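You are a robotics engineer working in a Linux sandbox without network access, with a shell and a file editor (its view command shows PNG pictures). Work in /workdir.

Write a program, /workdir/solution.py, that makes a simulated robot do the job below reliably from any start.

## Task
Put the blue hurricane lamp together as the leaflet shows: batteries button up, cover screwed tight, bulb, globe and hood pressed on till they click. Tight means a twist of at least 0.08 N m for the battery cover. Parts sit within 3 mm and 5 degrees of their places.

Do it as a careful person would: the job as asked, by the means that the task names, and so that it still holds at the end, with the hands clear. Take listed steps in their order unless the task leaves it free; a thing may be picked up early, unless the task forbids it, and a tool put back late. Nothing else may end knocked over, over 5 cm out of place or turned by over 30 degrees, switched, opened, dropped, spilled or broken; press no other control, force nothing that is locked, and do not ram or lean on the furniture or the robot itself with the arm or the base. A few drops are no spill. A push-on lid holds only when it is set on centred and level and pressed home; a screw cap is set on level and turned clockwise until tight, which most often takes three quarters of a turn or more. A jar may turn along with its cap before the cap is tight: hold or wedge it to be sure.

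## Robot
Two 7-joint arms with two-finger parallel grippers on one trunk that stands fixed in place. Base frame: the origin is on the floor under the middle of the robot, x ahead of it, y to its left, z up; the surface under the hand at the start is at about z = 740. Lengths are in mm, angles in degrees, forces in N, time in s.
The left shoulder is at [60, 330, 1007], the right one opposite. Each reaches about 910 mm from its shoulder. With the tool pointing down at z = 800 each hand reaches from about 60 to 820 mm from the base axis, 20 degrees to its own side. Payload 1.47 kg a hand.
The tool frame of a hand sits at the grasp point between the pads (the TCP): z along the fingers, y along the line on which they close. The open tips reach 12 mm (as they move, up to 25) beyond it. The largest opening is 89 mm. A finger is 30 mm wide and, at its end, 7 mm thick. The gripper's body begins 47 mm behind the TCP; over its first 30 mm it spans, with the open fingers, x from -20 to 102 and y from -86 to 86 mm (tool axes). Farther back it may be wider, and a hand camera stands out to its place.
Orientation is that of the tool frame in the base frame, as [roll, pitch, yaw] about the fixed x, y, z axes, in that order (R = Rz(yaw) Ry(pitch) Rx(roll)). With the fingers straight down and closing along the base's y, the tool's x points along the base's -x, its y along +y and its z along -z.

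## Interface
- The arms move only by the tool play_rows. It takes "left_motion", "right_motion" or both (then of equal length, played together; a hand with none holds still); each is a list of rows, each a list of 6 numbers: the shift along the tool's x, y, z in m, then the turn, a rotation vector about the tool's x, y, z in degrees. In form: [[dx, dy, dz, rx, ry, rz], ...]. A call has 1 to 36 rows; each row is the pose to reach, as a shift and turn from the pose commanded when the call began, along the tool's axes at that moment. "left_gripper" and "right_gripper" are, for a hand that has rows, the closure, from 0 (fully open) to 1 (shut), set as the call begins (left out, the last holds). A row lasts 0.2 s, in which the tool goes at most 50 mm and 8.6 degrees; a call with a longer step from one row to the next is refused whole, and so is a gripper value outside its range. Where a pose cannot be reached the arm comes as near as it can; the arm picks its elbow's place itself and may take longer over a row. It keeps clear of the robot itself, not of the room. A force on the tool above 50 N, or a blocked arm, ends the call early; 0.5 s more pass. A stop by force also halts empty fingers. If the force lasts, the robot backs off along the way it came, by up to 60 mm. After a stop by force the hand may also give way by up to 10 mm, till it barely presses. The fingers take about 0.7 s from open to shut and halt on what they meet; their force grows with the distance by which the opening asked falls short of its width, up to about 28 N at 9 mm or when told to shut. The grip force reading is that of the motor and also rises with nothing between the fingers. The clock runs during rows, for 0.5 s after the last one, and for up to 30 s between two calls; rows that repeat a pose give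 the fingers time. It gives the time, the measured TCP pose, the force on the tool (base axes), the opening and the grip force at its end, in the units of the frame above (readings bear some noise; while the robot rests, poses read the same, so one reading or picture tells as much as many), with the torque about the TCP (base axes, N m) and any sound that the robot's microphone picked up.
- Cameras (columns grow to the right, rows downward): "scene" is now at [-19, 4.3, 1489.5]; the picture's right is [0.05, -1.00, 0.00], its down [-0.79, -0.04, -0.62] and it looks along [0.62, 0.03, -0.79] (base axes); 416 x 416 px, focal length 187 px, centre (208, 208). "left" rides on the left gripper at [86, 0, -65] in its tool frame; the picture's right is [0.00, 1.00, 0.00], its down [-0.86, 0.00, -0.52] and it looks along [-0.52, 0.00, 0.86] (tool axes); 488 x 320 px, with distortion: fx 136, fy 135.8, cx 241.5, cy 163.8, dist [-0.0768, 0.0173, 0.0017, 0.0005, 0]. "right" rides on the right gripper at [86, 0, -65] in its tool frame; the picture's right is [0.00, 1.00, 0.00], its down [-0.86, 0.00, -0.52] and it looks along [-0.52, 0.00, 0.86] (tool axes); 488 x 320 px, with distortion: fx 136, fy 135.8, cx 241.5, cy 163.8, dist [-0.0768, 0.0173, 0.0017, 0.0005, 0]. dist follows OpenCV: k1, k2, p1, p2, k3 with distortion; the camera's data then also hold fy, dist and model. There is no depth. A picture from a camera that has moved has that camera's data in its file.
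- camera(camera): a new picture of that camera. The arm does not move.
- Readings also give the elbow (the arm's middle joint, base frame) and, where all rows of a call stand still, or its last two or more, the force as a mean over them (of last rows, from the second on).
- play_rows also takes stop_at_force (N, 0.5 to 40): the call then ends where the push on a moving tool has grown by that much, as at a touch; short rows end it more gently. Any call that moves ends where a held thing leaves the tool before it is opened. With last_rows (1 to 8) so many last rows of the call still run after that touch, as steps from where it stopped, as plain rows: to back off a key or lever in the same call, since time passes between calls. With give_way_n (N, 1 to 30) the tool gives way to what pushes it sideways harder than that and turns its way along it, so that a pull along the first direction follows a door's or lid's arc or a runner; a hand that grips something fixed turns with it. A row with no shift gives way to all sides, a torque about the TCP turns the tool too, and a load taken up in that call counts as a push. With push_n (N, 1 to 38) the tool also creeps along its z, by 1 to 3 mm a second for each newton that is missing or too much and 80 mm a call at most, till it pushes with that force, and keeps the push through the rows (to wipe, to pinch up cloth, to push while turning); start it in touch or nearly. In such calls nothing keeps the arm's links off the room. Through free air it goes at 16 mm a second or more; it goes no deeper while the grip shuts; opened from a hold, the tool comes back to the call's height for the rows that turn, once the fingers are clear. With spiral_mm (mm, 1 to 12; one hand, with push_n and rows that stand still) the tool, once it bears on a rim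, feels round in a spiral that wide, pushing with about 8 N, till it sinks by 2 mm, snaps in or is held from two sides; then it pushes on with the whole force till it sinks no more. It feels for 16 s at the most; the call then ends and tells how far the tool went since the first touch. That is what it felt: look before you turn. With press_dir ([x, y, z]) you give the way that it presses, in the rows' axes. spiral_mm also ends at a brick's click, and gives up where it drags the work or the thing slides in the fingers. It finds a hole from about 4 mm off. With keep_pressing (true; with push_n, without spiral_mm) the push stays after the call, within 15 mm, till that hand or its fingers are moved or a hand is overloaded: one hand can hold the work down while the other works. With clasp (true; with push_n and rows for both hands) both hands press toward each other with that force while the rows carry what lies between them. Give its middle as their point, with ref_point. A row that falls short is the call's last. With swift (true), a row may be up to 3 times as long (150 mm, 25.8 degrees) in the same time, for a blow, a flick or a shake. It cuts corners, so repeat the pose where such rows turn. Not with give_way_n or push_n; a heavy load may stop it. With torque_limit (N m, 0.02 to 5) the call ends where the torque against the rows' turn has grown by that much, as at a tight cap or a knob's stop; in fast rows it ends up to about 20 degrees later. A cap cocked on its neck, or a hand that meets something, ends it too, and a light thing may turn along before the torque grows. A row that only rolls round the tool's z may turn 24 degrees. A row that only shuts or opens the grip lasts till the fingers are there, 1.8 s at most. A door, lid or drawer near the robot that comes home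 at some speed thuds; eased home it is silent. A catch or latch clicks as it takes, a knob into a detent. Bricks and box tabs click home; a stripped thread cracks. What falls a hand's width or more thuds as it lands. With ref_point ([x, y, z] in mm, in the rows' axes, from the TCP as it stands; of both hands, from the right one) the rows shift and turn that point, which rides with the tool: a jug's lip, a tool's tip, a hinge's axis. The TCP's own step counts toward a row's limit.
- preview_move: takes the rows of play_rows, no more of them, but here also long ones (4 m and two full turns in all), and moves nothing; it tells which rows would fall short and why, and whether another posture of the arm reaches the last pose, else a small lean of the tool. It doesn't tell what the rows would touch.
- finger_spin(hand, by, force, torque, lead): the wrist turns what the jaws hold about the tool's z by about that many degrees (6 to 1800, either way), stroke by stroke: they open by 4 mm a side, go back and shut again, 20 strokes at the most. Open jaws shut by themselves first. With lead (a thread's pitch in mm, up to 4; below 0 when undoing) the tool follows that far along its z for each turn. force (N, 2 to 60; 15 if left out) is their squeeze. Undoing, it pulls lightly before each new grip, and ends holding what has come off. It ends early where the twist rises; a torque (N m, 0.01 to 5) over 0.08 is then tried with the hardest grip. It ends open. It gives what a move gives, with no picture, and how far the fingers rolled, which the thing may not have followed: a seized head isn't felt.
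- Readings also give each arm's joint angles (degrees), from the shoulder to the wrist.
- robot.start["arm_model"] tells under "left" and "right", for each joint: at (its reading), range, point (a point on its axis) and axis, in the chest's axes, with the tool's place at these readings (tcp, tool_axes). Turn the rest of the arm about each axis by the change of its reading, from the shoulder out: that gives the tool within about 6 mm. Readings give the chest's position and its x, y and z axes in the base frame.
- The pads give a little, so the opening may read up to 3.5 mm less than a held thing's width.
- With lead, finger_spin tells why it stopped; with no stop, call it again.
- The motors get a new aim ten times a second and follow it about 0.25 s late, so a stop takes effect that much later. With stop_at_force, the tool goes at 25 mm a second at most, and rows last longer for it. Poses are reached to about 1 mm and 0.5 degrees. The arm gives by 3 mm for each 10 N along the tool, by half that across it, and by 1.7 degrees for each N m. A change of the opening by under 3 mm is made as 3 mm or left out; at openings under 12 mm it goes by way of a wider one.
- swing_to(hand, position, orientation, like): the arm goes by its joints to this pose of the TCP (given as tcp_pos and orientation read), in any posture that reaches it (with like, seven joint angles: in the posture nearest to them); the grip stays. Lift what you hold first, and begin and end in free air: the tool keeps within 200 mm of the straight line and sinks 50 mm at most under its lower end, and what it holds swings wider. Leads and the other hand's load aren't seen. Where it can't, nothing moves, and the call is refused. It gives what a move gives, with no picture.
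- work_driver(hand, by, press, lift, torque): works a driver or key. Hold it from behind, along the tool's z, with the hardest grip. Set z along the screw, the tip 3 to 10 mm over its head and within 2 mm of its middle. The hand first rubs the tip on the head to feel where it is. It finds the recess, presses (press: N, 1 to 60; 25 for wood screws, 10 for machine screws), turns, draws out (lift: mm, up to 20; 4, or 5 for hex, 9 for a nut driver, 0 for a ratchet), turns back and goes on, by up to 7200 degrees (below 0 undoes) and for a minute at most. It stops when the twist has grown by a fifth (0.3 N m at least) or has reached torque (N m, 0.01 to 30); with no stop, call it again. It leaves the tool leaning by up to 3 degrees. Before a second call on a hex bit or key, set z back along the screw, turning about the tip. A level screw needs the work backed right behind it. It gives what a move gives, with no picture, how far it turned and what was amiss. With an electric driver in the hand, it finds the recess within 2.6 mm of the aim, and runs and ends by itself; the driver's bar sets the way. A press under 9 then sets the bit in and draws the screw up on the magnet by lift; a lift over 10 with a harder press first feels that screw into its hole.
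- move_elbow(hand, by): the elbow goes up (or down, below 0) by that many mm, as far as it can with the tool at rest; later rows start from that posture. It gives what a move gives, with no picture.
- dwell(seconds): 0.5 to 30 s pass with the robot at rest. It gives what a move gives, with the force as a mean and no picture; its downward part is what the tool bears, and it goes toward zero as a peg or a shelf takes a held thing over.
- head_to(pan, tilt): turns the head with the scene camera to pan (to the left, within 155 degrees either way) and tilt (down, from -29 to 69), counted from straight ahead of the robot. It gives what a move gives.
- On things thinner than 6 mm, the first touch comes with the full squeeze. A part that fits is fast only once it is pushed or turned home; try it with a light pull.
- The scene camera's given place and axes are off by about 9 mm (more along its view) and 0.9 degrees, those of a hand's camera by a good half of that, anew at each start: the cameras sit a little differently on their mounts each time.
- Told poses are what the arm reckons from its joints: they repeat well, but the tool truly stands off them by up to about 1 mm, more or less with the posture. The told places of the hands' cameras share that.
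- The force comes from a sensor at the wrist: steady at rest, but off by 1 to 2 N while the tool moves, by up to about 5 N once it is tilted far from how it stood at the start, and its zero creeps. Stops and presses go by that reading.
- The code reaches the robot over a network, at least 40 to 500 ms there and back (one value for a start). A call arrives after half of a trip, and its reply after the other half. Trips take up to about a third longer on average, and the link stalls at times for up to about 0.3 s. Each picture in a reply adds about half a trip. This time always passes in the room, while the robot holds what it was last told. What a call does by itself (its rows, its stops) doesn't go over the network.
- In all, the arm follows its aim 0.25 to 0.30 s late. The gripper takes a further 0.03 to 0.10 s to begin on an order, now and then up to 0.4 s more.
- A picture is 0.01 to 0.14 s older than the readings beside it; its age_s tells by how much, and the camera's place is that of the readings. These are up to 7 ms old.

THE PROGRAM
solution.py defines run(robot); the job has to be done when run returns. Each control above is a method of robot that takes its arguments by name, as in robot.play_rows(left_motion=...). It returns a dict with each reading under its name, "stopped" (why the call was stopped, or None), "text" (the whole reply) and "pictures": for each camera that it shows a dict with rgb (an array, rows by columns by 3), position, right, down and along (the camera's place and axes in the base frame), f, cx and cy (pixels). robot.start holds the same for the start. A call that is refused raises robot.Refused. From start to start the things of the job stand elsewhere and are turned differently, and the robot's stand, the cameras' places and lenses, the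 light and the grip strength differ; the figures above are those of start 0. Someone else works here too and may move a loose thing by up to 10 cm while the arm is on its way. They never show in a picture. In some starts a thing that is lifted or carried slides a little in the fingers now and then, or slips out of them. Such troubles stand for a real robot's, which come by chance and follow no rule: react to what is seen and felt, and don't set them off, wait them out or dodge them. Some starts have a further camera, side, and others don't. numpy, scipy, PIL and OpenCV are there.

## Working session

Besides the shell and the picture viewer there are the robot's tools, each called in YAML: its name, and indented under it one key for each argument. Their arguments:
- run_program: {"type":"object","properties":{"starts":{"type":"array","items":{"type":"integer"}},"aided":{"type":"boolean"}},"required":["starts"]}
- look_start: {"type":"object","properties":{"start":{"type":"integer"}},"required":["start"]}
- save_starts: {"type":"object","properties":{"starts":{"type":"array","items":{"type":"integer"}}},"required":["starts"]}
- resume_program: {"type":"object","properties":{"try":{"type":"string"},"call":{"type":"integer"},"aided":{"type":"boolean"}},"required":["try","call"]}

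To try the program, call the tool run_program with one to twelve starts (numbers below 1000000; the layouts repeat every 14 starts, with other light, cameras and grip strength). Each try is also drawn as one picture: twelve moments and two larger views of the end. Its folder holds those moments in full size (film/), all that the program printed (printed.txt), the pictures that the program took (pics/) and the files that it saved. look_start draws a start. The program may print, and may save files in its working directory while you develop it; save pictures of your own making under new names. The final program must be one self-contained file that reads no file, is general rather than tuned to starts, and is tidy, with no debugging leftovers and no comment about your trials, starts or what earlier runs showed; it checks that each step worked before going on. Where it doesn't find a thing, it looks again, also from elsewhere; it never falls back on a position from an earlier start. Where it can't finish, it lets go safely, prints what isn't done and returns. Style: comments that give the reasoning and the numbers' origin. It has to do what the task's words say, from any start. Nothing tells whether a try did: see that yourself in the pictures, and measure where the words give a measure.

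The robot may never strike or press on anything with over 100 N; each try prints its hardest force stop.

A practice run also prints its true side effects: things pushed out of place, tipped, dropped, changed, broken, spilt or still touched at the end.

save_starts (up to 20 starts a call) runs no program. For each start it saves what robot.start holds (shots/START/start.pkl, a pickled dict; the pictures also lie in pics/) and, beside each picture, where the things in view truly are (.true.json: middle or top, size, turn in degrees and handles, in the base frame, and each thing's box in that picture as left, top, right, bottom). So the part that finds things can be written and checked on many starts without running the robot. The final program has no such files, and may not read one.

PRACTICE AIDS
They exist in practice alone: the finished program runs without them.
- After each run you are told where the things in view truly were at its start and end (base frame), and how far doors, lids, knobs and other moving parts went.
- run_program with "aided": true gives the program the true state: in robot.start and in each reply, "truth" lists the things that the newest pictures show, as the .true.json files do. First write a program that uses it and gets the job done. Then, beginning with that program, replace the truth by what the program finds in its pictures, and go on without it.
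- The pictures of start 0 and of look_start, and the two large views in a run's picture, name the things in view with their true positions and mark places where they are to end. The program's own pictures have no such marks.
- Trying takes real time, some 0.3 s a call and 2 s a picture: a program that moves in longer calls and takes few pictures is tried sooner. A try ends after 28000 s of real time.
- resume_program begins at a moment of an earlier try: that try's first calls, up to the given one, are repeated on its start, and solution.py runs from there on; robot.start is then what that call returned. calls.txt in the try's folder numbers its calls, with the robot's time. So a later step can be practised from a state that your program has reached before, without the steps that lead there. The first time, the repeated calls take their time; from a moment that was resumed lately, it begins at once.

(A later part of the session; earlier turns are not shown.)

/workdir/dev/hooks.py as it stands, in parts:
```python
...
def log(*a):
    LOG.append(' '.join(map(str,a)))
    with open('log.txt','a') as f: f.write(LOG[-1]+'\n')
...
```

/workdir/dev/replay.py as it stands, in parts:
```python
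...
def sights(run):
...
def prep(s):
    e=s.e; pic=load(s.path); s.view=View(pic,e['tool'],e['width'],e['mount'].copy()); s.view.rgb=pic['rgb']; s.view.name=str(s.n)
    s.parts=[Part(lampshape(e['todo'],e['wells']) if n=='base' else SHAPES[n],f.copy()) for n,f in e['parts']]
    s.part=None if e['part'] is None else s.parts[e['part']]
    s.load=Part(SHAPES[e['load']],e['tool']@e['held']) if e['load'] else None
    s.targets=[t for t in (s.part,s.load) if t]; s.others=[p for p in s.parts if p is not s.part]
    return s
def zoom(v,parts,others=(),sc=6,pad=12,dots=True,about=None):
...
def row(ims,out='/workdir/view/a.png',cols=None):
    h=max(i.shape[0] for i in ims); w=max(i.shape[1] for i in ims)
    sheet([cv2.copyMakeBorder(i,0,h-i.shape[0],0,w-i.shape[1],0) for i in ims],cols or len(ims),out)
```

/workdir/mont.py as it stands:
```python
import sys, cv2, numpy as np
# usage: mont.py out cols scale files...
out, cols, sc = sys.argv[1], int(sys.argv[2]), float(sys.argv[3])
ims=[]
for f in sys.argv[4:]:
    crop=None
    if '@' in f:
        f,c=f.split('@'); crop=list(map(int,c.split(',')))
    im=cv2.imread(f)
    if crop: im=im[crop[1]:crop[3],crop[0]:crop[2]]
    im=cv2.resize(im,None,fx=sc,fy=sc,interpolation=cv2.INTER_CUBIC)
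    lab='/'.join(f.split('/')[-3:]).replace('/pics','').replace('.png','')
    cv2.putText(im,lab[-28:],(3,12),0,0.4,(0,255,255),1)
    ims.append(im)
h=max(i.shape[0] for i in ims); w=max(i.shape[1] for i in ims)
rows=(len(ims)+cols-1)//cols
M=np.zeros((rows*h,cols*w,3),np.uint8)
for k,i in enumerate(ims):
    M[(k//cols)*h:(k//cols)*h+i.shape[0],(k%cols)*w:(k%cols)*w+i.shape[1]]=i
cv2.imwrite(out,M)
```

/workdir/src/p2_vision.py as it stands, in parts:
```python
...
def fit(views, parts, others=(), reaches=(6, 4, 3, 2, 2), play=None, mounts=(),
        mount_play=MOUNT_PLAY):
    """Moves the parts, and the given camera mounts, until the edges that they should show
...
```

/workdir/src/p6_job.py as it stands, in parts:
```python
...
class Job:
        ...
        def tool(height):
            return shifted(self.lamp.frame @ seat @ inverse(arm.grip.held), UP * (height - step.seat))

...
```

run_program:
  starts: [1,2,3,4]
  aided: true

```text
start 1: the program ran to its end; ended at 844 s after 493 calls; force stops 0; side effects: lamp cover is still touched; picture: runs/023_start1/film.png
truly, at the start (base frame, mm): lamp base middle [514.0, 150.0, 760.0], turned 21.0 degrees; yellow battery middle [802.0, 117.0, 770.0], turned -146.0 degrees; yellow battery middle [665.0, 203.0, 770.0], turned -34.0 degrees; yellow battery middle [594.0, 280.0, 770.0], turned 163.0 degrees; battery cover middle [483.0, -11.0, 773.0], turned -134.0 degrees; lamp bulb middle [781.0, -133.0, 751.0], turned -3.0 degrees; lamp globe middle [646.0, 60.0, 769.0], turned -14.0 degrees; lamp hood middle [628.0, -76.0, 763.0], turned -107.0 degrees; driftwood stick middle [640.0, 505.0, 747.0], turned 1.0 degrees; driftwood stick middle [650.0, 565.0, 747.0], turned -2.0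 degrees; bulb holder middle [730.0, 40.0, 748.0], turned -90.0 degrees; driftwood stick middle [670.0, 625.0, 747.0], turned -2.0 degrees
truly, at the end (base frame, mm): lamp base middle [515.0, 156.0, 760.0], turned 21.0 degrees; yellow battery middle [501.0, 139.0, 777.0], turned -169.0 degrees; yellow battery middle [507.0, 176.0, 778.0], turned -92.0 degrees; yellow battery middle [536.0, 153.0, 777.0], turned 157.0 degrees; battery cover middle [515.0, 156.0, 811.0], turned 161.0 degrees; lamp bulb middle [781.0, -133.0, 751.0], turned -3.0 degrees; lamp globe middle [646.0, 60.0, 769.0], turned -14.0 degrees; lamp hood middle [628.0, -76.0, 763.0], turned -107.0 degrees; bulb holder middle [730.0, 40.0, 748.0], turned -90.0 degrees; driftwood stick middle [640.0, 505.0, 747.0], turned 1.0 degrees; leaflet middle [939.0, 100.0, 873.0], turned -90.0 degrees; driftwood stick middle [650.0, 565.0, 747.0], turned -2.0 degrees
[141] The cover has not gone home; lining it up again.
[149] The cover has not gone home; lining it up again.
[157] The cover has not gone home; lining it up again.
[157] Setback: the cover won't go home.
[197] The cover has not gone home; lining it up again.
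[205] The cover has not gone home; lining it up again.
[213] The cover has not gone home; lining it up again.
[213] Setback: the cover won't go home.
[253] The cover has not gone home; lining it up again.
[261] The cover has not gone home; lining it up again.
[269] The cover has not gone home; lining it up again.
[269] Setback: the cover won't go home.
[309] The cover has not gone home; lining it up again.
[317] The cover has not gone home; lining it up again.
[325] The cover has not gone home; lining it up again.
[325] Setback: the cover won't go home.
[365] The cover has not gone home; lining it up again.
[373] The cover has not gone home; lining it up again.
[381] The cover has not gone home; lining it up again.
[381] Setback: the cover won't go home.
[421] The cover has not gone home; lining it up again.
[429] The cover has not gone home; lining it up again.
[437] The cover has not gone home; lining it up again.
[437] Setback: the cover won't go home.
[477] The cover has not gone home; lining it up again.
[485] The cover has not gone home; lining it up again.
[493] The cover has not gone home; lining it up again.
[493] Setback: the cover won't go home.
[493] Not done: cover, bulb, globe, hood
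493 calls, clock 843.6, real 523s

start 2: the program ran to its end; ended at 1093 s after 606 calls; force stops 0; side effects: none; picture: runs/023_start2/film.png
truly, at the start (base frame, mm): lamp base middle [732.0, 268.0, 760.0], turned -138.0 degrees; yellow battery middle [558.0, 273.0, 770.0], turned 153.0 degrees; yellow battery middle [707.0, 416.0, 770.0], turned -104.0 degrees; yellow battery middle [415.0, 274.0, 770.0], turned 11.0 degrees; battery cover middle [629.0, 103.0, 773.0], turned 10.0 degrees; lamp bulb middle [516.0, 201.0, 751.0], turned -100.0 degrees; lamp globe middle [501.0, 86.0, 769.0], turned -48.0 degrees; lamp hood middle [747.0, 4.0, 763.0], turned -174.0 degrees; bulb holder middle [730.0, 140.0, 748.0], turned -90.0 degrees; driftwood stick middle [640.0, 605.0, 747.0], turned 1.0 degrees; driftwood stick middle [650.0, 665.0, 747.0], turned -2.0 degrees
truly, at the end (base frame, mm): lamp base middle [739.0, 283.0, 760.0], turned -143.0 degrees; yellow battery middle [717.0, 280.0, 777.0], turned 165.0 degrees; yellow battery middle [747.0, 302.0, 777.0], turned -2.0 degrees; yellow battery middle [751.0, 266.0, 777.0], turned 14.0 degrees; battery cover middle [657.0, 350.0, 773.0], turned 2.0 degrees; lamp bulb middle [516.0, 201.0, 751.0], turned -100.0 degrees; lamp globe middle [501.0, 86.0, 769.0], turned -48.0 degrees; lamp hood middle [747.0, 4.0, 763.0], turned -174.0 degrees; driftwood stick middle [640.0, 605.0, 747.0], turned 1.0 degrees
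[64] Setback: the battery has slipped out of the left hand.
[131] Setback: the battery has slipped out of the left hand.
[205] The cover has not gone home; lining it up again.
[213] The cover has not gone home; lining it up again.
[221] The cover has not gone home; lining it up again.
[221] Setback: the cover won't go home.
[261] The cover has not gone home; lining it up again.
[269] The cover has not gone home; lining it up again.
[277] The cover has not gone home; lining it up again.
[277] Setback: the cover won't go home.
[317] The cover has not gone home; lining it up again.
[325] The cover has not gone home; lining it up again.
[333] The cover has not gone home; lining it up again.
[333] Setback: the cover won't go home.
[373] The cover has not gone home; lining it up again.
[381] The cover has not gone home; lining it up again.
[389] The cover has not gone home; lining it up again.
[389] Setback: the cover won't go home.
[422] Setback: the cover has slipped out of the left hand.
[514] Setback: the lamp's base is not to be seen.
[606] Setback: the lamp's base is not to be seen.
[606] Not done: cover, bulb, globe, hood
606 calls, clock 1092.8, real 608s

start 3: the program ran to its end; ended at 898 s after 422 calls; force stops 0; side effects: lamp globe is still touched; picture: runs/023_start3/film.png
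truly, at the start (base frame, mm): lamp base middle [466.0, 452.0, 760.0], turned 160.0 degrees; yellow battery middle [607.0, 278.0, 770.0], turned 71.0 degrees; yellow battery middle [703.0, 52.0, 770.0], turned 14.0 degrees; yellow battery middle [419.0, 251.0, 770.0], turned 47.0 degrees; battery cover middle [524.0, 139.0, 773.0], turned -159.0 degrees; lamp bulb middle [793.0, 33.0, 751.0], turned 40.0 degrees; lamp globe middle [742.0, 250.0, 769.0], turned -21.0 degrees; lamp hood middle [606.0, -32.0, 763.0], turned -60.0 degrees; bulb holder middle [730.0, 140.0, 748.0], turned -90.0 degrees
truly, at the end (base frame, mm): lamp base middle [466.0, 454.0, 760.0], turned 144.0 degrees; yellow battery middle [488.0, 451.0, 777.0], turned 66.0 degrees; yellow battery middle [457.0, 474.0, 777.0], turned -23.0 degrees; yellow battery middle [454.0, 436.0, 777.0], turned 72.0 degrees; battery cover middle [466.0, 454.0, 803.0], turned -129.0 degrees; lamp bulb middle [466.0, 454.0, 850.0], turned 40.0 degrees; lamp globe middle [466.0, 455.0, 937.0], turned 60.0 degrees; lamp hood middle [606.0, -32.0, 763.0], turned -60.0 degrees; driftwood stick middle [640.0, 605.0, 747.0], turned 1.0 degrees; driftwood stick middle [650.0, 665.0, 747.0], turned -2.0 degrees; driftwood stick middle [670.0, 725.0, 747.0], turned -2.0 degrees
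[213] Setback: the base is no longer where it was.
[248] Setback: the base is no longer where it was.
[282] Setback: the base is no longer where it was.
[316] Setback: the base is no longer where it was.
[350] Setback: the base is no longer where it was.
[387] Setback: the base is no longer where it was.
[422] Setback: the base is no longer where it was.
[422] Not done: globe, hood
422 calls, clock 897.7, real 490s

start 4: the program ran to its end; ended at 871 s after 512 calls; force stops 0; side effects: lamp cover is still touched; picture: runs/023_start4/film.png
truly, at the start (base frame, mm): lamp base middle [661.0, -174.0, 760.0], turned -18.0 degrees; yellow battery middle [646.0, 158.0, 770.0], turned -115.0 degrees; yellow battery middle [580.0, 134.0, 770.0], turned -79.0 degrees; yellow battery middle [616.0, 241.0, 770.0], turned 77.0 degrees; battery cover middle [435.0, 129.0, 773.0], turned 108.0 degrees; lamp bulb middle [478.0, 283.0, 751.0], turned 80.0 degrees; lamp globe middle [561.0, 335.0, 769.0], turned -82.0 degrees; lamp hood middle [575.0, 24.0, 763.0], turned 137.0 degrees; driftwood stick middle [590.0, 505.0, 747.0], turned 1.0 degrees; bulb holder middle [680.0, 40.0, 748.0], turned -90.0 degrees; driftwood stick middle [600.0, 565.0, 747.0], turned -2.0 degrees
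truly, at the end (base frame, mm): lamp base middle [684.0, -177.0, 760.0], turned -18.0 degrees; yellow battery middle [698.0, -193.0, 777.0], turned 117.0 degrees; yellow battery middle [663.0, -180.0, 777.0], turned -110.0 degrees; yellow battery middle [691.0, -156.0, 777.0], turned 71.0 degrees; battery cover middle [684.0, -177.0, 811.0], turned -20.0 degrees; lamp bulb middle [478.0, 283.0, 751.0], turned 80.0 degrees; lamp globe middle [561.0, 335.0, 769.0], turned -82.0 degrees; lamp hood middle [575.0, 24.0, 763.0], turned 137.0 degrees; bulb holder middle [680.0, 40.0, 748.0], turned -90.0 degrees; leaflet middle [889.0, 100.0, 873.0], turned -90.0 degrees; driftwood stick middle [590.0, 505.0, 747.0], turned 1.0 degrees; driftwood stick middle [600.0, 565.0, 747.0], turned -2.0 degrees; driftwood stick middle [620.0, 625.0, 747.0], turned -2.0 degrees
[160] The cover has not gone home; lining it up again.
[168] The cover has not gone home; lining it up again.
[176] The cover has not gone home; lining it up again.
[176] Setback: the cover won't go home.
[216] The cover has not gone home; lining it up again.
[224] The cover has not gone home; lining it up again.
[232] The cover has not gone home; lining it up again.
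[232] Setback: the cover won't go home.
[272] The cover has not gone home; lining it up again.
[280] The cover has not gone home; lining it up again.
[288] The cover has not gone home; lining it up again.
[288] Setback: the cover won't go home.
[328] The cover has not gone home; lining it up again.
[336] The cover has not gone home; lining it up again.
[344] The cover has not gone home; lining it up again.
[344] Setback: the cover won't go home.
[384] The cover has not gone home; lining it up again.
[392] The cover has not gone home; lining it up again.
[400] The cover has not gone home; lining it up again.
[400] Setback: the cover won't go home.
[440] The cover has not gone home; lining it up again.
[448] The cover has not gone home; lining it up again.
[456] The cover has not gone home; lining it up again.
[456] Setback: the cover won't go home.
[496] The cover has not gone home; lining it up again.
[504] The cover has not gone home; lining it up again.
[512] The cover has not gone home; lining it up again.
[512] Setback: the cover won't go home.
[512] Not done: cover, bulb, globe, hood
512 calls, clock 871.2, real 561s
```

```bash
cd /workdir && cat > lg.sh <<'EOF'
#!/bin/bash
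grep -v "^#.*play_rows\|swing_to\|preview\|^#.*camera\|^    " runs/$1/log.txt | cut -c1-${2:-170}
EOF
chmod +x lg.sh; ./lg.sh 023_start1 | sed -n 1,50p; grep "^#1[34][0-9] " runs/023_start1/log.txt | cut -c1-200 | sed -n 3,16p
```

```text
SURVEY 9s cpu [array([-2.2, -2.8, -3.8,  0.1, -0.5,  0.2]), array([  0.2,   4. , -12.4,   0.3,  -0.2,  -0.2])]
CHOOSE battery left grip 0 cost 0.0+0.0 pick [597.5 283.  804.5] tw 5 put [538.5 147.2 811.5] tw 12 0.1s
  sight battery moved [ 0.5 -2.5  0. ] -0.2 agree 0.74 err [ 0.   0.5 -0.2] at [594.0, 280.0, 770.0] yaw 163 tilt 0/0 mount [-2.2 -3.1 -3.4]
  held battery moved [ 0.9 -0.4 -0.8] [ 0.7  0.4 -0. ] agree 0.81 err [ 0.3 -0.2  0.6] at [594.0, 280.0, 810.0] yaw 163 tilt 0/0
  sight base moved [ 1.3 -0.6  0. ] -0.6 agree 0.80 err [ 0.3  0.5 -0. ] at [514.0, 150.0, 760.0] yaw 21 tilt 0/0 mount [-2.3 -3.5 -2.7]
  held battery moved [0.2 0.1 0.8] [-0.1  0.2  0. ] agree 0.79 err [-0.1 -0.4 -0.3] at [534.0, 148.0, 869.0] yaw 154 tilt 1/0
  sight base moved [ 0.5 -0.4  0. ] 0.5 agree 0.80 err [0.8 0.1 0. ] at [514.0, 150.0, 760.0] yaw 21 tilt 0/0 mount [-2.3 -4.  -1.9]
  held battery moved [ 0.5 -0.   0.5] [ 0.  -0.1  0. ] agree 0.75 err [ 0.5 -0.6 -1.4] at [536.0, 147.0, 823.0] yaw 154 tilt 0/0
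FASTEN battery gap -0.5 -> -0.5 True
CHOOSE battery left grip 1 cost 0.2+0.0 pick [661.4 206.4 804.5] tw -3 put [505.4 174.2 811.5] tw -49 0.1s
  sight battery moved [-0.6 -2.  -0. ] -0.0 agree 0.72 err [-0.4  0.3 -0.2] at [665.0, 203.0, 770.0] yaw -34 tilt 0/0 mount [-2.3 -3.7 -2.3]
  held battery moved [-0.1 -0.2 -0.7] [ 0.4 -0.5  0. ] agree 0.82 err [ 0.7  0.4 -0.2] at [665.0, 203.0, 810.0] yaw -34 tilt 0/1
  sight base moved [-0.9 -0.9  0. ] -0.2 agree 0.82 err [-0.1 -0.8  0. ] at [514.0, 150.0, 760.0] yaw 21 tilt 0/0 mount [-2.9 -4.1 -1.6]
  held battery moved [0.3 0.4 1.3] [-0.3  0.5  0. ] agree 0.79 err [-0.3 -0.3 -1.6] at [507.0, 171.0, 870.0] yaw -88 tilt 1/1
  sight base moved [0.6 0.1 0. ] -0.5 agree 0.80 err [ 0.5 -0.6  0. ] at [514.0, 150.0, 760.0] yaw 21 tilt 0/0 mount [-3.2 -4.3 -1.3]
  held battery moved [-0.1  0.4  0.1] [-0.5 -0.   0. ] agree 0.82 err [ 0.1  0.  -1.5] at [506.0, 170.0, 823.0] yaw -88 tilt 0/0
FASTEN battery gap 29.7 -> -1.2 True
CHOOSE battery left grip 3 cost 1.3+0.5 pick [798.4 119.3 798.5] tw 18 put [552.9  48.6 798.5] tw 53 1.0s
  sight battery moved [-1.1 -0.8  0. ] 0.1 agree 0.65 err [ 0.6  1.4 -0.2] at [802.0, 117.0, 770.0] yaw -146 tilt 0/0 mount [-3.2 -4.3 -1.1]
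  held battery moved [ 0.6 -0.2  0.3] [ 0.  -0.1  0. ] agree 0.56 err [ 1.   0.3 -0.2] at [802.0, 118.0, 810.0] yaw -146 tilt 0/0
  held battery moved [ 0.7  0.3 -0.1] [-0.3  0.  -0.1] agree 0.62 err [-0.3 -1.8  0.3] at [345.0, -47.0, 844.0] yaw 94 tilt 0/0
CHOOSE battery left grip 1 cost 0.0+0.2 pick [342.5 -47.5 804.5] tw 8 put [498.  129.4 811.5] tw 75 0.1s
  sight battery moved [ 1.2  1.6 -0. ] -0.8 agree 0.73 err [ 0.5 -0.7 -0.3] at [346.0, -48.0, 770.0] yaw 94 tilt 0/0 mount [-3.2 -4.1 -1.6]
  held battery moved [-0.  -0.3 -0.1] [ 0.5 -0.3  0. ] agree 0.77 err [ 0.   0.4 -1.8] at [347.0, -48.0, 811.0] yaw 94 tilt 0/1
  sight base moved [-2.2  6.2  0. ] 2.6 agree 0.85 err [0.3 1.6 0. ] at [512.0, 154.0, 760.0] yaw 22 tilt 0/0 mount [-2.6 -4.2 -1.2]
  held battery moved [1.  0.2 0.2] [-0.8  0.4  0. ] agree 0.75 err [ 1.1  0.3 -1.9] at [500.0, 132.0, 871.0] yaw -171 tilt 1/1
  sight base moved [ 0.5 -0.   0. ] 0.5 agree 0.82 err [0.7 1.5 0. ] at [512.0, 154.0, 760.0] yaw 22 tilt 0/0 mount [-2.4 -4.4 -0.9]
  held battery moved [-0.2 -0.1  0.5] [-0.  -0.2 -0. ] agree 0.80 err [ 0.7  0.8 -2.3] at [499.0, 137.0, 823.0] yaw -168 tilt 0/0
FASTEN battery gap -1.2 -> -1.2 True
CHOOSE cover left grip 0 cost 0.0+0.0 pick [482.8 -11.1 816.6] tw -6 put [512.7 155.5 846.6] tw -0 0.1s
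  sight cover moved [ 1.2 -0.9 -0. ] 1.2 agree 0.78 err [ 1. -1.  0.] at [483.0, -11.0, 773.0] yaw -134 tilt 0/0 mount [-2.4 -4.4 -0.9]
  held cover moved [-0.5  0.   0.3] [ 0.2 -0.5  0. ] agree 0.86 err [ 0.6 -0.9  0.1] at [483.0, -11.0, 813.0] yaw -135 tilt 0/1
  sight base moved [ 0.7 -1.   0. ] -1.8 agree 0.78 err [1.4 0.5 0. ] at [512.0, 154.0, 760.0] yaw 22 tilt 0/0 mount [-2.5 -5.   0.1]
  held cover moved [0.8 0.1 2.1] [-0.1  0.9 -0. ] agree 0.85 err [ 1.1 -0.9 -2.6] at [511.0, 156.0, 873.0] yaw -112 tilt 1/1
  sight base moved [-0.1 -0.3  0. ] -2.2 agree 0.83 err [1.4 0.3 0. ] at [512.0, 154.0, 760.0] yaw 22 tilt 0/0 mount [-2.4 -5.7  1.1]
  held cover moved [0.3 0.1 1. ] [-0.3  0.4  0. ] agree 0.85 err [ 1.8 -1.2 -3.5] at [512.0, 156.0, 827.0] yaw -114 tilt 1/0
FASTEN cover gap 4.4 -> 4.4 False
PRINT The cover has not gone home; lining it up again.
  sight base moved [-0.6  1.2  0. ] -2.9 agree 0.79 err [ 0.8 -0.5  0. ] at [512.0, 156.0, 760.0] yaw 22 tilt 0/0 mount [-2.3 -6.1  1.8]
  held cover moved [ 0.6 -0.2  0.5] [ 0.4  0.4 -0. ] agree 0.85 err [ 0.8 -0.8 -4.2] at [513.0, 155.0, 877.0] yaw -116 tilt 0/1
  sight base moved [ 0.4 -0.3  0. ] -1.7 agree 0.83 err [ 1.2 -0.8  0. ] at [512.0, 156.0, 760.0] yaw 22 tilt 0/0 mount [-2.5 -6.5  2.6]
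  held cover moved [0.2 0.1 0.9] [-0.   0.1  0. ] agree 0.83 err [ 1.4 -0.7 -5.3] at [512.0, 156.0, 829.0] yaw -119 tilt 0/1
FASTEN cover gap 3.3 -> 3.3 False
PRINT The cover has not gone home; lining it up again.
  sight base moved [-0.2  1.8  0. ] -3.0 agree 0.77 err [ 1.  -0.1  0. ] at [512.0, 157.0, 760.0] yaw 22 tilt 0/0 mount [-2.6 -6.8  3. ]
  held cover moved [-0.  -0.   0.3] [ 0.1  0.1 -0. ] agree 0.83 err [ 0.6 -0.4 -5.8] at [513.0, 156.0, 879.0] yaw -121 tilt 0/0
  sight base moved [ 0.5 -0.5  0. ] -0.3 agree 0.82 err [ 1.5 -0.6  0. ] at [512.0, 157.0, 760.0] yaw 22 tilt 0/0 mount [-2.6 -6.9  3.1]
  held cover moved [ 0.4  0.1 -0.2] [-0.2  0.2  0. ] agree 0.80 err [ 1.2 -0.6 -5.6] at [512.0, 157.0, 831.0] yaw -123 tilt 0/0
FASTEN cover gap 3.0 -> 3.0 False
PRINT The cover has not gone home; lining it up again.
#132 229.1 l camera [] at [484.  -11.9 857. ] F [-0.1  0.2 -0.6] w 31.9 j [  8  25  34 108 -17  52   7] el 1254 
#134 232.0 l play_rows [10] at [512.  155.7 916.4] F [-0.1  0.  -0.6] w 31.9 j [ -7   6  28 119  -3  55   2] el 1293 
#135 232.0 l camera [] at [512.  155.7 916.4] F [-0.1  0.  -0.6] w 31.9 j [ -7   6  28 119  -3  55   2] el 1293 
#136 233.3 l play_rows [2] at [513.4 154.8 916.3] F [-0.2  0.1 -0.8] w 31.9 j [ -7   7  29 118  -4  56   1] el 1292 
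#137 236.0 l play_rows [10, 5] at [514.2 154.9 870.6] F [ 0.   0.3 -0.4] w 31.9 j [ -6  12  28 121  -7  50   3] el 1284 
#138 236.0 l camera [] at [514.2 154.9 870.6] F [ 0.   0.3 -0.4] w 31.9 j [ -6  12  28 121  -7  50   3] el 1284 
#139 237.3 l play_rows [2] at [513.8 153.7 868.6] F [-0.1  0.1 -0.5] w 31.9 j [ -5  12  28 120  -8  50   2] el 1284 
#140 238.4 l play_rows [2] at [513.8 153.8 868.7] F [-0.2  0.2 -0.4] w 31.9 j [ -5  12  28 120  -8  50   2] el 1284 
#141 240.8 l play_rows [12, 4] at [513.5 154.  854.5] F [-0.5 -0.1  0.6] w 31.9 j [ -5  14  28 121  -8  48   2] el 1281 ["stopped in row 9 (left hand): the force on the tool changed by as much as was 
#142 242.5 l play_rows [5] at [514.  154.2 920.4] F [-0.2  0.  -0.6] w 31.9 j [ -6   7  28 117  -4  57  -1] el 1292 
#143 242.5 l camera [] at [514.  154.2 920.4] F [-0.2  0.  -0.6] w 31.9 j [ -6   7  28 117  -4  57  -1] el 1292 
#144 243.8 l play_rows [2] at [513.2 155.1 920.7] F [-0.2 -0.1 -0.5] w 31.9 j [ -6   8  28 117  -4  58  -3] el 1291 
#145 246.4 l play_rows [10, 5] at [513.8 155.7 872.1] F [-0.3  0.1 -0.4] w 31.9 j [ -6  12  28 120  -6  50  -3] el 1285 
#146 246.4 l camera [] at [513.8 155.7 872.1] F [-0.3  0.1 -0.4] w 31.9 j [ -6  12  28 120  -6  50  -3] el 1285 
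```

```bash
cd /workdir && ./lg.sh 023_start2 200 | sed -n 1,42p; echo; ./lg.sh 023_start3 200 | sed -n '/CHOOSE bulb/,$p' | head -32
```

```text
SURVEY 9s cpu [array([ 1.9, -0.2,  5.8, -0.1, -0.1, -0.4]), array([ -4.8,   4.6, -12.8,   0.1,   0.5,  -0.3])]
CHOOSE battery left grip 1 cost 0.0+0.7 pick [555.  276.5 804.5] tw 6 put [709.6 266.3 811.5] tw 18 0.1s
  sight battery moved [ 0.7 -1.5  0. ] -0.1 agree 0.72 err [ 1.7  2.  -0.2] at [558.0, 273.0, 770.0] yaw 153 tilt 0/0 mount [ 1.9 -0.7  6.8]
  held battery moved [ 0.9 -0.2 -0.8] [ 0.2  0.2 -0. ] agree 0.80 err [ 0.8  1.  -0.1] at [559.0, 274.0, 811.0] yaw 153 tilt 0/0
  sight base moved [-0. -2.  0.] 0.1 agree 0.80 err [2.9 1.8 0. ] at [732.0, 268.0, 760.0] yaw -138 tilt 0/0 mount [ 2.2 -1.3  7.7]
  held battery moved [-0.3 -0.1  1.9] [-0. -0.  0.] agree 0.79 err [ 1.6  1.  -0.8] at [712.0, 267.0, 869.0] yaw 166 tilt 1/0
  sight base moved [-0.6 -0.3  0. ] 0.2 agree 0.78 err [2.4 1.5 0. ] at [732.0, 268.0, 760.0] yaw -138 tilt 0/0 mount [ 2.1 -1.4  7.9]
  held battery moved [-0.3  0.2 -0.3] [-0.3  0.3  0. ] agree 0.79 err [ 1.3  0.9 -0.7] at [712.0, 264.0, 823.0] yaw 166 tilt 1/1
FASTEN battery gap 30.5 -> -0.4 True
CHOOSE battery left grip 0 cost 0.9+1.8 pick [712.  423.6 804.5] tw 37 put [742.1 294.2 811.5] tw 76 0.1s
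  sight battery moved [-1.2 -3.2 -0. ] -0.0 agree 0.76 err [ 1.   1.6 -0.3] at [707.0, 416.0, 770.0] yaw -104 tilt 0/0 mount [ 2.1 -1.2  7.5]
PRINT Setback: the battery has slipped out of the left hand.
SURVEY 6s cpu [array([ 2.1, -1.2,  7.5, -0.1, -0.1, -0.4]), array([ -4.8,   4.6, -12.8,   0.1,   0.5,  -0.3])]
CHOOSE battery left grip 0 cost 0.9+1.6 pick [715.6 416.1 804.5] tw -37 put [739.8 303.9 811.5] tw 70 0.1s
  sight battery moved [-1.3 -3.6 -0. ] -0.6 agree 0.76 err [ 0.8  0.5 -0.2] at [710.0, 414.0, 770.0] yaw -100 tilt 0/0 mount [ 2.1 -1.2  7.5]
  held battery moved [-0.3 -0.6 -0.4] [ 0.7  0.5 -0. ] agree 0.81 err [ 0.1  0.8 -0.2] at [710.0, 414.0, 810.0] yaw -99 tilt 0/1
  sight base moved [-2.  -0.3  0. ] -1.5 agree 0.79 err [-0.   2.6  0. ] at [728.0, 277.0, 760.0] yaw -142 tilt 0/0 mount [ 1.6 -1.2  7.6]
  held battery moved [ 2.4  0.6 -0.5] [-0.9 -0.2  0. ] agree 0.77 err [ 0.6  2.7 -0.5] at [738.0, 300.0, 871.0] yaw -1 tilt 1/1
  sight base moved [ 0.6 -0.3  0. ] 1.9 agree 0.78 err [0.6 2.3 0. ] at [728.0, 277.0, 760.0] yaw -142 tilt 0/0 mount [ 1.4 -1.3  7.7]
  held battery moved [ 0.4 -0.2  0.3] [ 0.4  0.5 -0. ] agree 0.76 err [ 1.2  2.5 -0.3] at [736.0, 296.0, 821.0] yaw -2 tilt 1/0
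FASTEN battery gap 0.7 -> 0.7 True
CHOOSE battery left grip 0 cost 1.3+1.8 pick [418.7 274.7 804.5] tw -6 put [744.6 259.  811.5] tw -46 0.1s
  sight battery moved [ 1.8 -0.6  0. ] -0.5 agree 0.75 err [ 1.6  1.1 -0.2] at [415.0, 274.0, 770.0] yaw 11 tilt 0/0 mount [ 1.4 -1.4  8. ]
  held battery moved [-0.2 -0.4 -0.3] [ 0.5 -0.1  0. ] agree 0.75 err [ 0.8  0.4 -0.3] at [416.0, 275.0, 811.0] yaw 12 tilt 1/1
PRINT Setback: the battery has slipped out of the left hand.
SURVEY 7s cpu [array([ 1.4, -1.4,  8. , -0.1, -0.1, -0.4]), array([ -4.8,   4.6, -12.8,   0.1,   0.5,  -0.3])]
CHOOSE battery left grip 0 cost 1.3+1.9 pick [418.8 274.9 804.5] tw -21 put [746.  259.7 811.5] tw -46 0.1s
  sight battery moved [ 0.8 -1.  -0. ] -0.8 agree 0.76 err [ 1.1  0.9 -0.3] at [415.0, 275.0, 770.0] yaw 36 tilt 0/0 mount [ 1.4 -1.3  7.8]
  held battery moved [-0.2 -0.5 -0.5] [ 0.5  0.5 -0. ] agree 0.78 err [ 0.5  0.6 -0.8] at [415.0, 276.0, 811.0] yaw 36 tilt 1/0
  sight base moved [-1.3 -2.3 -0. ] 0.1 agree 0.77 err [0.5 0.7 0. ] at [728.0, 277.0, 760.0] yaw -142 tilt 0/0 mount [ 1.7 -1.3  7.7]
  held battery moved [0.4 0.2 0.3] [-0.7  2.   0. ] agree 0.79 err [-0.3  1.6 -0.9] at [744.0, 263.0, 870.0] yaw 16 tilt 1/2
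  sight base moved [ 0.4 -0.3  0. ] -0.2 agree 0.78 err [1.  0.3 0. ] at [728.0, 277.0, 760.0] yaw -142 tilt 0/0 mount [ 1.9 -1.5  8. ]
  held battery moved [ 0.4 -0.1  0.3] [ 0.1  0.1 -0. ] agree 0.75 err [-0.3  0.4 -1.5] at [743.0, 260.0, 823.0] yaw 16 tilt 3/0
FASTEN battery gap -0.1 -> -0.1 True
CHOOSE cover left grip 0 cost 0.2+1.5 pick [630.7 104.1 816.6] tw 7 put [729.  277.3 846.6] tw -2 0.1s
  sight cover moved [ 0.4 -0.6  0. ] 0.9 agree 0.74 err [2.1 0.5 0. ] at [629.0, 103.0, 773.0] yaw 10 tilt 0/0 mount [ 1.9 -1.8  8.5]
  held cover moved [-0.4 -0.1  0.1] [-0.1 -0.4  0. ] agree 0.86 err [ 2.3 -0.1  0.2] at [629.0, 104.0, 812.0] yaw 10 tilt 0/1
  sight base moved [1.1 0.2 0. ] -1.2 agree 0.76 err [2.  0.6 0. ] at [728.0, 277.0, 760.0] yaw -142 tilt 0/0 mount [ 2.2 -2.5  9.6]
  held cover moved [ 0.3 -0.3  2.4] [0.3 0.4 0. ] agree 0.83 err [ 1.9 -0.  -2.5] at [727.0, 277.0, 874.0] yaw 3 tilt 1/1
  sight base moved [ 0.2 -0.5  0. ] -2.4 agree 0.83 err [2.2 0.1 0. ] at [728.0, 277.0, 760.0] yaw -142 tilt 0/0 mount [ 2.1 -3.1 10.7]
  held cover moved [ 0.2 -0.   1.5] [ 0.1  0.4 -0. ] agree 0.80 err [ 1.5 -0.4 -3.4] at [729.0, 278.0, 827.0] yaw 2 tilt 0/1
FASTEN cover gap 4.6 -> 4.6 False

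CHOOSE bulb left grip 22 cost 4.8+1.8 pick [793.6  30.8 769.2] tw 53 put [533.1  76.9 768.5] tw -33 1.4s
  sight bulb moved [-0.6  3.3 -0. ] -0.7 agree 0.64 err [2.9 2.2 0.2] at [793.0, 33.0, 751.0] yaw 40 tilt 88/88 mount [2.7 3.8 4.4]
  held bulb moved [ 0.7  0.2 -0.4] [ 0.6 -0.  -0.7] agree 0.72 err [3.  3.3 0.9] at [794.0, 32.0, 791.0] yaw 46 tilt 85/88
  held bulb moved [-2.8  0.   0.7] [ 0.   0.  -0.1] agree 0.48 err [ 1.6  0.1 -0.6] at [526.0, 84.0, 825.0] yaw -54 tilt 87/88
CHOOSE bulb left grip 0 cost 0.8+1.0 pick [515.9  74.4 771.6] tw 76 put [479.9 436.4 867. ] tw -52 0.1s
  sight bulb moved [0.4 2.1 0. ] 3.4 agree 0.69 err [2.6 1.7 0.2] at [529.0, 82.0, 751.0] yaw -55 tilt 88/88 mount [2.7 3.9 5. ]
  held bulb moved [-1.1 -0.1  0.3] [ 0.1 -3.3 -0.1] agree 0.63 err [2.2 1.7 0.9] at [529.0, 83.0, 791.0] yaw -55 tilt 87/85
  sight base moved [-3.   2.6 -0. ] 5.1 agree 0.82 err [1.3 2.7 0. ] at [465.0, 453.0, 760.0] yaw 144 tilt 0/0 mount [2.6 4.6 4.8]
  held bulb moved [ 0.1  0.  -0.7] [ 0.   1.2 -0. ] agree 0.32 err [ 0.6  1.6 -1. ] at [468.0, 451.0, 922.0] yaw 32 tilt 3/1
  sight base moved [-0.3 -0.3 -0. ] 1.5 agree 0.74 err [1.  2.4 0. ] at [465.0, 453.0, 760.0] yaw 144 tilt 0/0 mount [2.6 5.3 4.7]
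  held bulb moved [-0.1  0.4 -1. ] [-0.6 -0.4  0.6] agree 0.28 err [ 0.3  1.7 -0.6] at [466.0, 455.0, 874.0] yaw 37 tilt 2/1
FASTEN bulb gap 1.1 -> -1.0 True
CHOOSE globe left grip 11 cost 0.3+2.8 pick [742.5 251.5 778. ] tw 7 put [456.3  91.4 777.7] tw -69 1.7s
  sight globe moved [-2.   0.2 -0. ] 0.4 agree 0.83 err [-0.1  2.  -0. ] at [742.0, 250.0, 769.0] yaw -21 tilt 90/90 mount [2.6 5.6 3.4]
  held globe moved [ 0.5 -0.   0.5] [ 0.   0.8 -0.1] agree 0.74 err [0.7 2.  0.2] at [742.0, 250.0, 809.0] yaw -90 tilt 90/89
  held globe moved [-1.4  0.1 -0.6] [ 0.  0. -0.] agree 0.74 err [1.1 1.4 0.7] at [453.0, 90.0, 844.0] yaw -5 tilt 91/90
CHOOSE globe left grip 1 cost 0.7+1.8 pick [453.9  75.  778.9] tw -44 put [462.  464.4 870.7] tw -109 0.1s
  sight globe moved [-1.1  0.5 -0. ] -0.1 agree 0.67 err [-0.3  1.2  1. ] at [453.0, 89.0, 768.0] yaw 0 tilt 90/90 mount [2.6 6.6 3.1]
  held globe moved [ 1.3  0.  -1.1] [-0.  -0.2 -0. ] agree 0.52 err [-0.2  0.2  1. ] at [453.0, 89.0, 808.0] yaw 0 tilt 90/90
  sight base moved [0. 0. 0.] 0.0 agree 0.00 err [-0.   1.4  0. ] at [466.0, 454.0, 760.0] yaw 144 tilt 0/0 mount [2.6 6.6 3.1]
  held globe moved [0. 0. 0.] [0. 0. 0.] agree 0.67 err [ 0.4  2.2 -0.2] at [466.0, 453.0, 937.0] yaw 98 tilt 0/0
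PRINT Setback: the base is no longer where it was.
SURVEY 5s cpu [array([ 2.6,  6.6,  3.1, -0.7,  0.4,  0.2]), array([ 0.1, -2.2, -5.6,  0.4,  0.3,  0.2])]
  sight base moved [0. 0. 0.] 0.0 agree 0.00 err [-0.1  2.6  0. ] at [466.0, 454.0, 760.0] yaw 144 tilt 0/0 mount [2.6 6.6 3.1]
  held globe moved [0. 0. 0.] [0. 0. 0.] agree 0.67 err [0.  2.5 0.5] at [466.0, 454.0, 937.0] yaw 105 tilt 0/0
PRINT Setback: the base is no longer where it was.
SURVEY 4s cpu [array([ 2.6,  6.6,  3.1, -0.7,  0.4,  0.2]), array([ 0.1, -2.2, -5.6,  0.4,  0.3,  0.2])]
  sight base moved [0. 0. 0.] 0.0 agree 0.00 err [0.5 3.  0. ] at [466.0, 454.0, 760.0] yaw 144 tilt 0/0 mount [2.6 6.6 3.1]
  held globe moved [0. 0. 0.] [0. 0. 0.] agree 0.61 err [0.4 2.4 0.7] at [467.0, 455.0, 937.0] yaw 90 tilt 0/0
PRINT Setback: the base is no longer where it was.
SURVEY 4s cpu [array([ 2.6,  6.6,  3.1, -0.7,  0.4,  0.2]), array([ 0.1, -2.2, -5.6,  0.4,  0.3,  0.2])]
  sight base moved [0. 0. 0.] 0.0 agree 0.00 err [0.6 3.1 0. ] at [466.0, 454.0, 760.0] yaw 144 tilt 0/0 mount [2.6 6.6 3.1]
```

```bash
cd /workdir/dev && cat > t11.py <<'EOF'
from replay import *
ss=sights('022')
M=dict(left=np.array([-2.06,1.17,5.98,-0.02,0.14,-1.05]),right=np.array([-4.57,1.4,0.51,0.04,0.16,-0.12]))
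ims=[]
for n in (42,64):
    s=ss[n]; s.e['mount']=M[s.e['hand']]; prep(s)
    fit([s.view],s.targets,s.others,reaches=(9,6,4,3,2),play={s.load:(s.tool[:3,:3],np.array([3, 0.3, 3, 0.5, 4, 0.5]))})
    ims+=[zoom(s.view,s.targets,s.others,sc=7,about=[s.part],pad=6)]
row(ims,cols=2)
EOF
python3 t11.py
```

```text
(no output)
```

View /workdir/view/a.png

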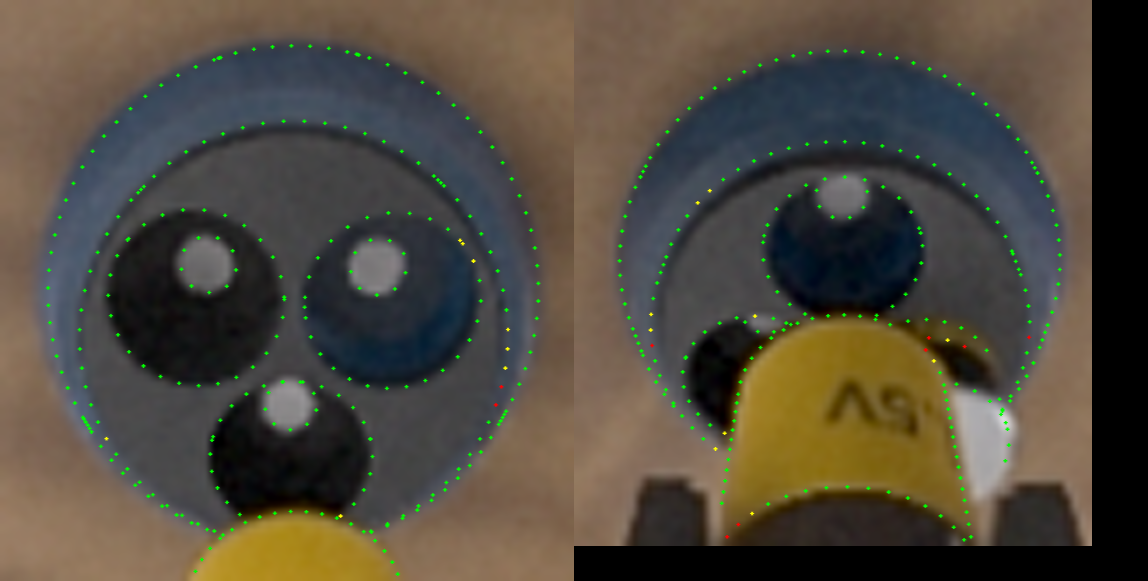

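```bash
cd /workdir && ls runs/023_start3/fit_2[01]*; ls runs/023_start2/pics | grep png | tail -28 | tr '\n' ' '; f=$(ls runs/023_start2/pics/*.png | tail -24 | sed -n '2p;3p;4p'); python3 mont.py view/a.png 2 1.0 $(ls runs/023_start3/pics/*.png | sed -n 45p) $f; ./lg.sh 023_start4 120 | grep -v held | sed -n 1,32p
```

```text
runs/023_start3/fit_204.jpg
runs/023_start3/fit_209.jpg
runs/023_start3/fit_213.jpg
552_right.png 555_right.png 558_right.png 561_right.png 572_left.png 575_left.png 578_left.png 581_left.png 586_right.png 589_right.png 592_right.png 595_right.png 601_left.png 604_left.png 607_left.png 610_left.png 616_right.png 619_right.png 622_right.png 625_right.png 633_left.png 636_left.png 639_left.png 642_left.png 647_right.png 650_right.png 653_right.png 656_right.png SURVEY 9s cpu [array([-4.5,  3.3, -0.6, -0.1, -0.5,  0.7]), array([ 0. , -4.7,  2.9, -0.3, -0.3, -0. ])]
CHOOSE battery right grip 1 cost 2.0+0.1 pick [578.3 131.2 804.5] tw 3 put [ 635.6 -182.7  811.5] tw -2 0.1s
  sight battery moved [-0.4 -0.7  0. ] 0.1 agree 0.71 err [ 0.8 -0.6 -0.2] at [580.0, 134.0, 770.0] yaw -79 tilt 0/0 mou
  sight base moved [1.4 2.5 0. ] -0.2 agree 0.84 err [ 1.4 -0.8  0. ] at [661.0, -174.0, 760.0] yaw -18 tilt 0/0 mount [
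  sight base moved [-0.4  0.4  0. ] -0.0 agree 0.79 err [ 1.  -0.4  0. ] at [661.0, -174.0, 760.0] yaw -18 tilt 0/0 moun
FASTEN battery gap -0.2 -> -0.2 True
CHOOSE battery left grip 1 cost 0.0+0.5 pick [614.8 243.4 804.5] tw -6 put [443.2  -7.2 804.5] tw -4 2.7s
  sight battery moved [-2.  -2.9  0. ] -0.0 agree 0.73 err [ 0.7 -1.6 -0.2] at [616.0, 241.0, 770.0] yaw 77 tilt 0/0 mou
CHOOSE battery right grip 0 cost 0.0+0.5 pick [448.2  -6.9 804.5] tw 5 put [ 679.3 -193.7  811.5] tw -61 0.1s
  sight battery moved [-0.4  0.  -0. ] -0.0 agree 0.77 err [ 0.   0.3 -0.3] at [445.0, -10.0, 770.0] yaw 48 tilt 0/0 mou
  sight base moved [-1.2  0.8 -0. ] -1.0 agree 0.75 err [-0.1  0.4  0. ] at [661.0, -174.0, 760.0] yaw -18 tilt 0/0 moun
  sight base moved [0.3 0.1 0. ] 0.4 agree 0.79 err [0.1 0.6 0. ] at [661.0, -174.0, 760.0] yaw -18 tilt 0/0 mount [-0.8
FASTEN battery gap -0.1 -> -0.1 True
CHOOSE battery left grip 1 cost 0.2+0.5 pick [644.5 158.7 804.5] tw 1 put [443.2  -7.2 804.5] tw -4 1.4s
  sight battery moved [-1.5 -1.5  0. ] -0.2 agree 0.69 err [ 0.9 -1.8 -0.2] at [646.0, 158.0, 770.0] yaw -115 tilt 0/0 m
CHOOSE battery right grip 0 cost 0.0+0.5 pick [448.3  -7.2 804.5] tw 5 put [ 678.1 -193.   811.5] tw -61 0.0s
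  sight battery moved [-0.3  0.4 -0. ] -0.0 agree 0.77 err [ 0.2 -0.6 -0.3] at [445.0, -9.0, 770.0] yaw -146 tilt 0/0 mo
  sight base moved [ 0.9 -0.9  0. ] -0.1 agree 0.79 err [ 1.1 -0.4  0. ] at [661.0, -174.0, 760.0] yaw -18 tilt 0/0 moun
  sight base moved [-0.1 -0.1  0. ] -0.3 agree 0.78 err [ 1.  -0.4  0. ] at [661.0, -174.0, 760.0] yaw -18 tilt 0/0 moun
FASTEN battery gap -0.9 -> -0.9 True
CHOOSE cover right grip 0 cost 0.1+0.4 pick [435.1 130.  816.6] tw -6 put [ 662.  -174.4  846.6] tw -4 0.1s
  sight cover moved [1.2 0.  0. ] -0.1 agree 0.83 err [1.4 1.  0. ] at [435.0, 129.0, 773.0] yaw 108 tilt 0/0 mount [-1.
  sight base moved [0.9 0.4 0. ] 0.8 agree 0.77 err [ 1.8 -0.1  0. ] at [661.0, -174.0, 760.0] yaw -18 tilt 0/0 mount [-
  sight base moved [ 0.5 -0.2  0. ] 0.4 agree 0.82 err [ 2.3 -0.3  0. ] at [661.0, -174.0, 760.0] yaw -18 tilt 0/0 mount
FASTEN cover gap 4.7 -> 4.7 False
PRINT The cover has not gone home; lining it up again.
  sight base moved [ 0.3 -1.3  0. ] 2.6 agree 0.79 err [ 1.6 -0.6  0. ] at [662.0, -175.0, 760.0] yaw -18 tilt 0/0 mount
  sight base moved [0.6 0.  0. ] 0.8 agree 0.82 err [ 2.2 -0.6  0. ] at [662.0, -175.0, 760.0] yaw -18 tilt 0/0 mount [-
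FASTEN cover gap 4.2 -> 4.2 False
PRINT The cover has not gone home; lining it up again.
  sight base moved [ 1.4 -0.6  0. ] -0.9 agree 0.78 err [ 1.6 -0.2  0. ] at [664.0, -176.0, 760.0] yaw -18 tilt 0/0 moun
  sight base moved [ 0.5 -0.4 -0. ] 0.8 agree 0.82 err [ 2.2 -0.6  0. ] at [664.0, -176.0, 760.0] yaw -18 tilt 0/0 mount
```

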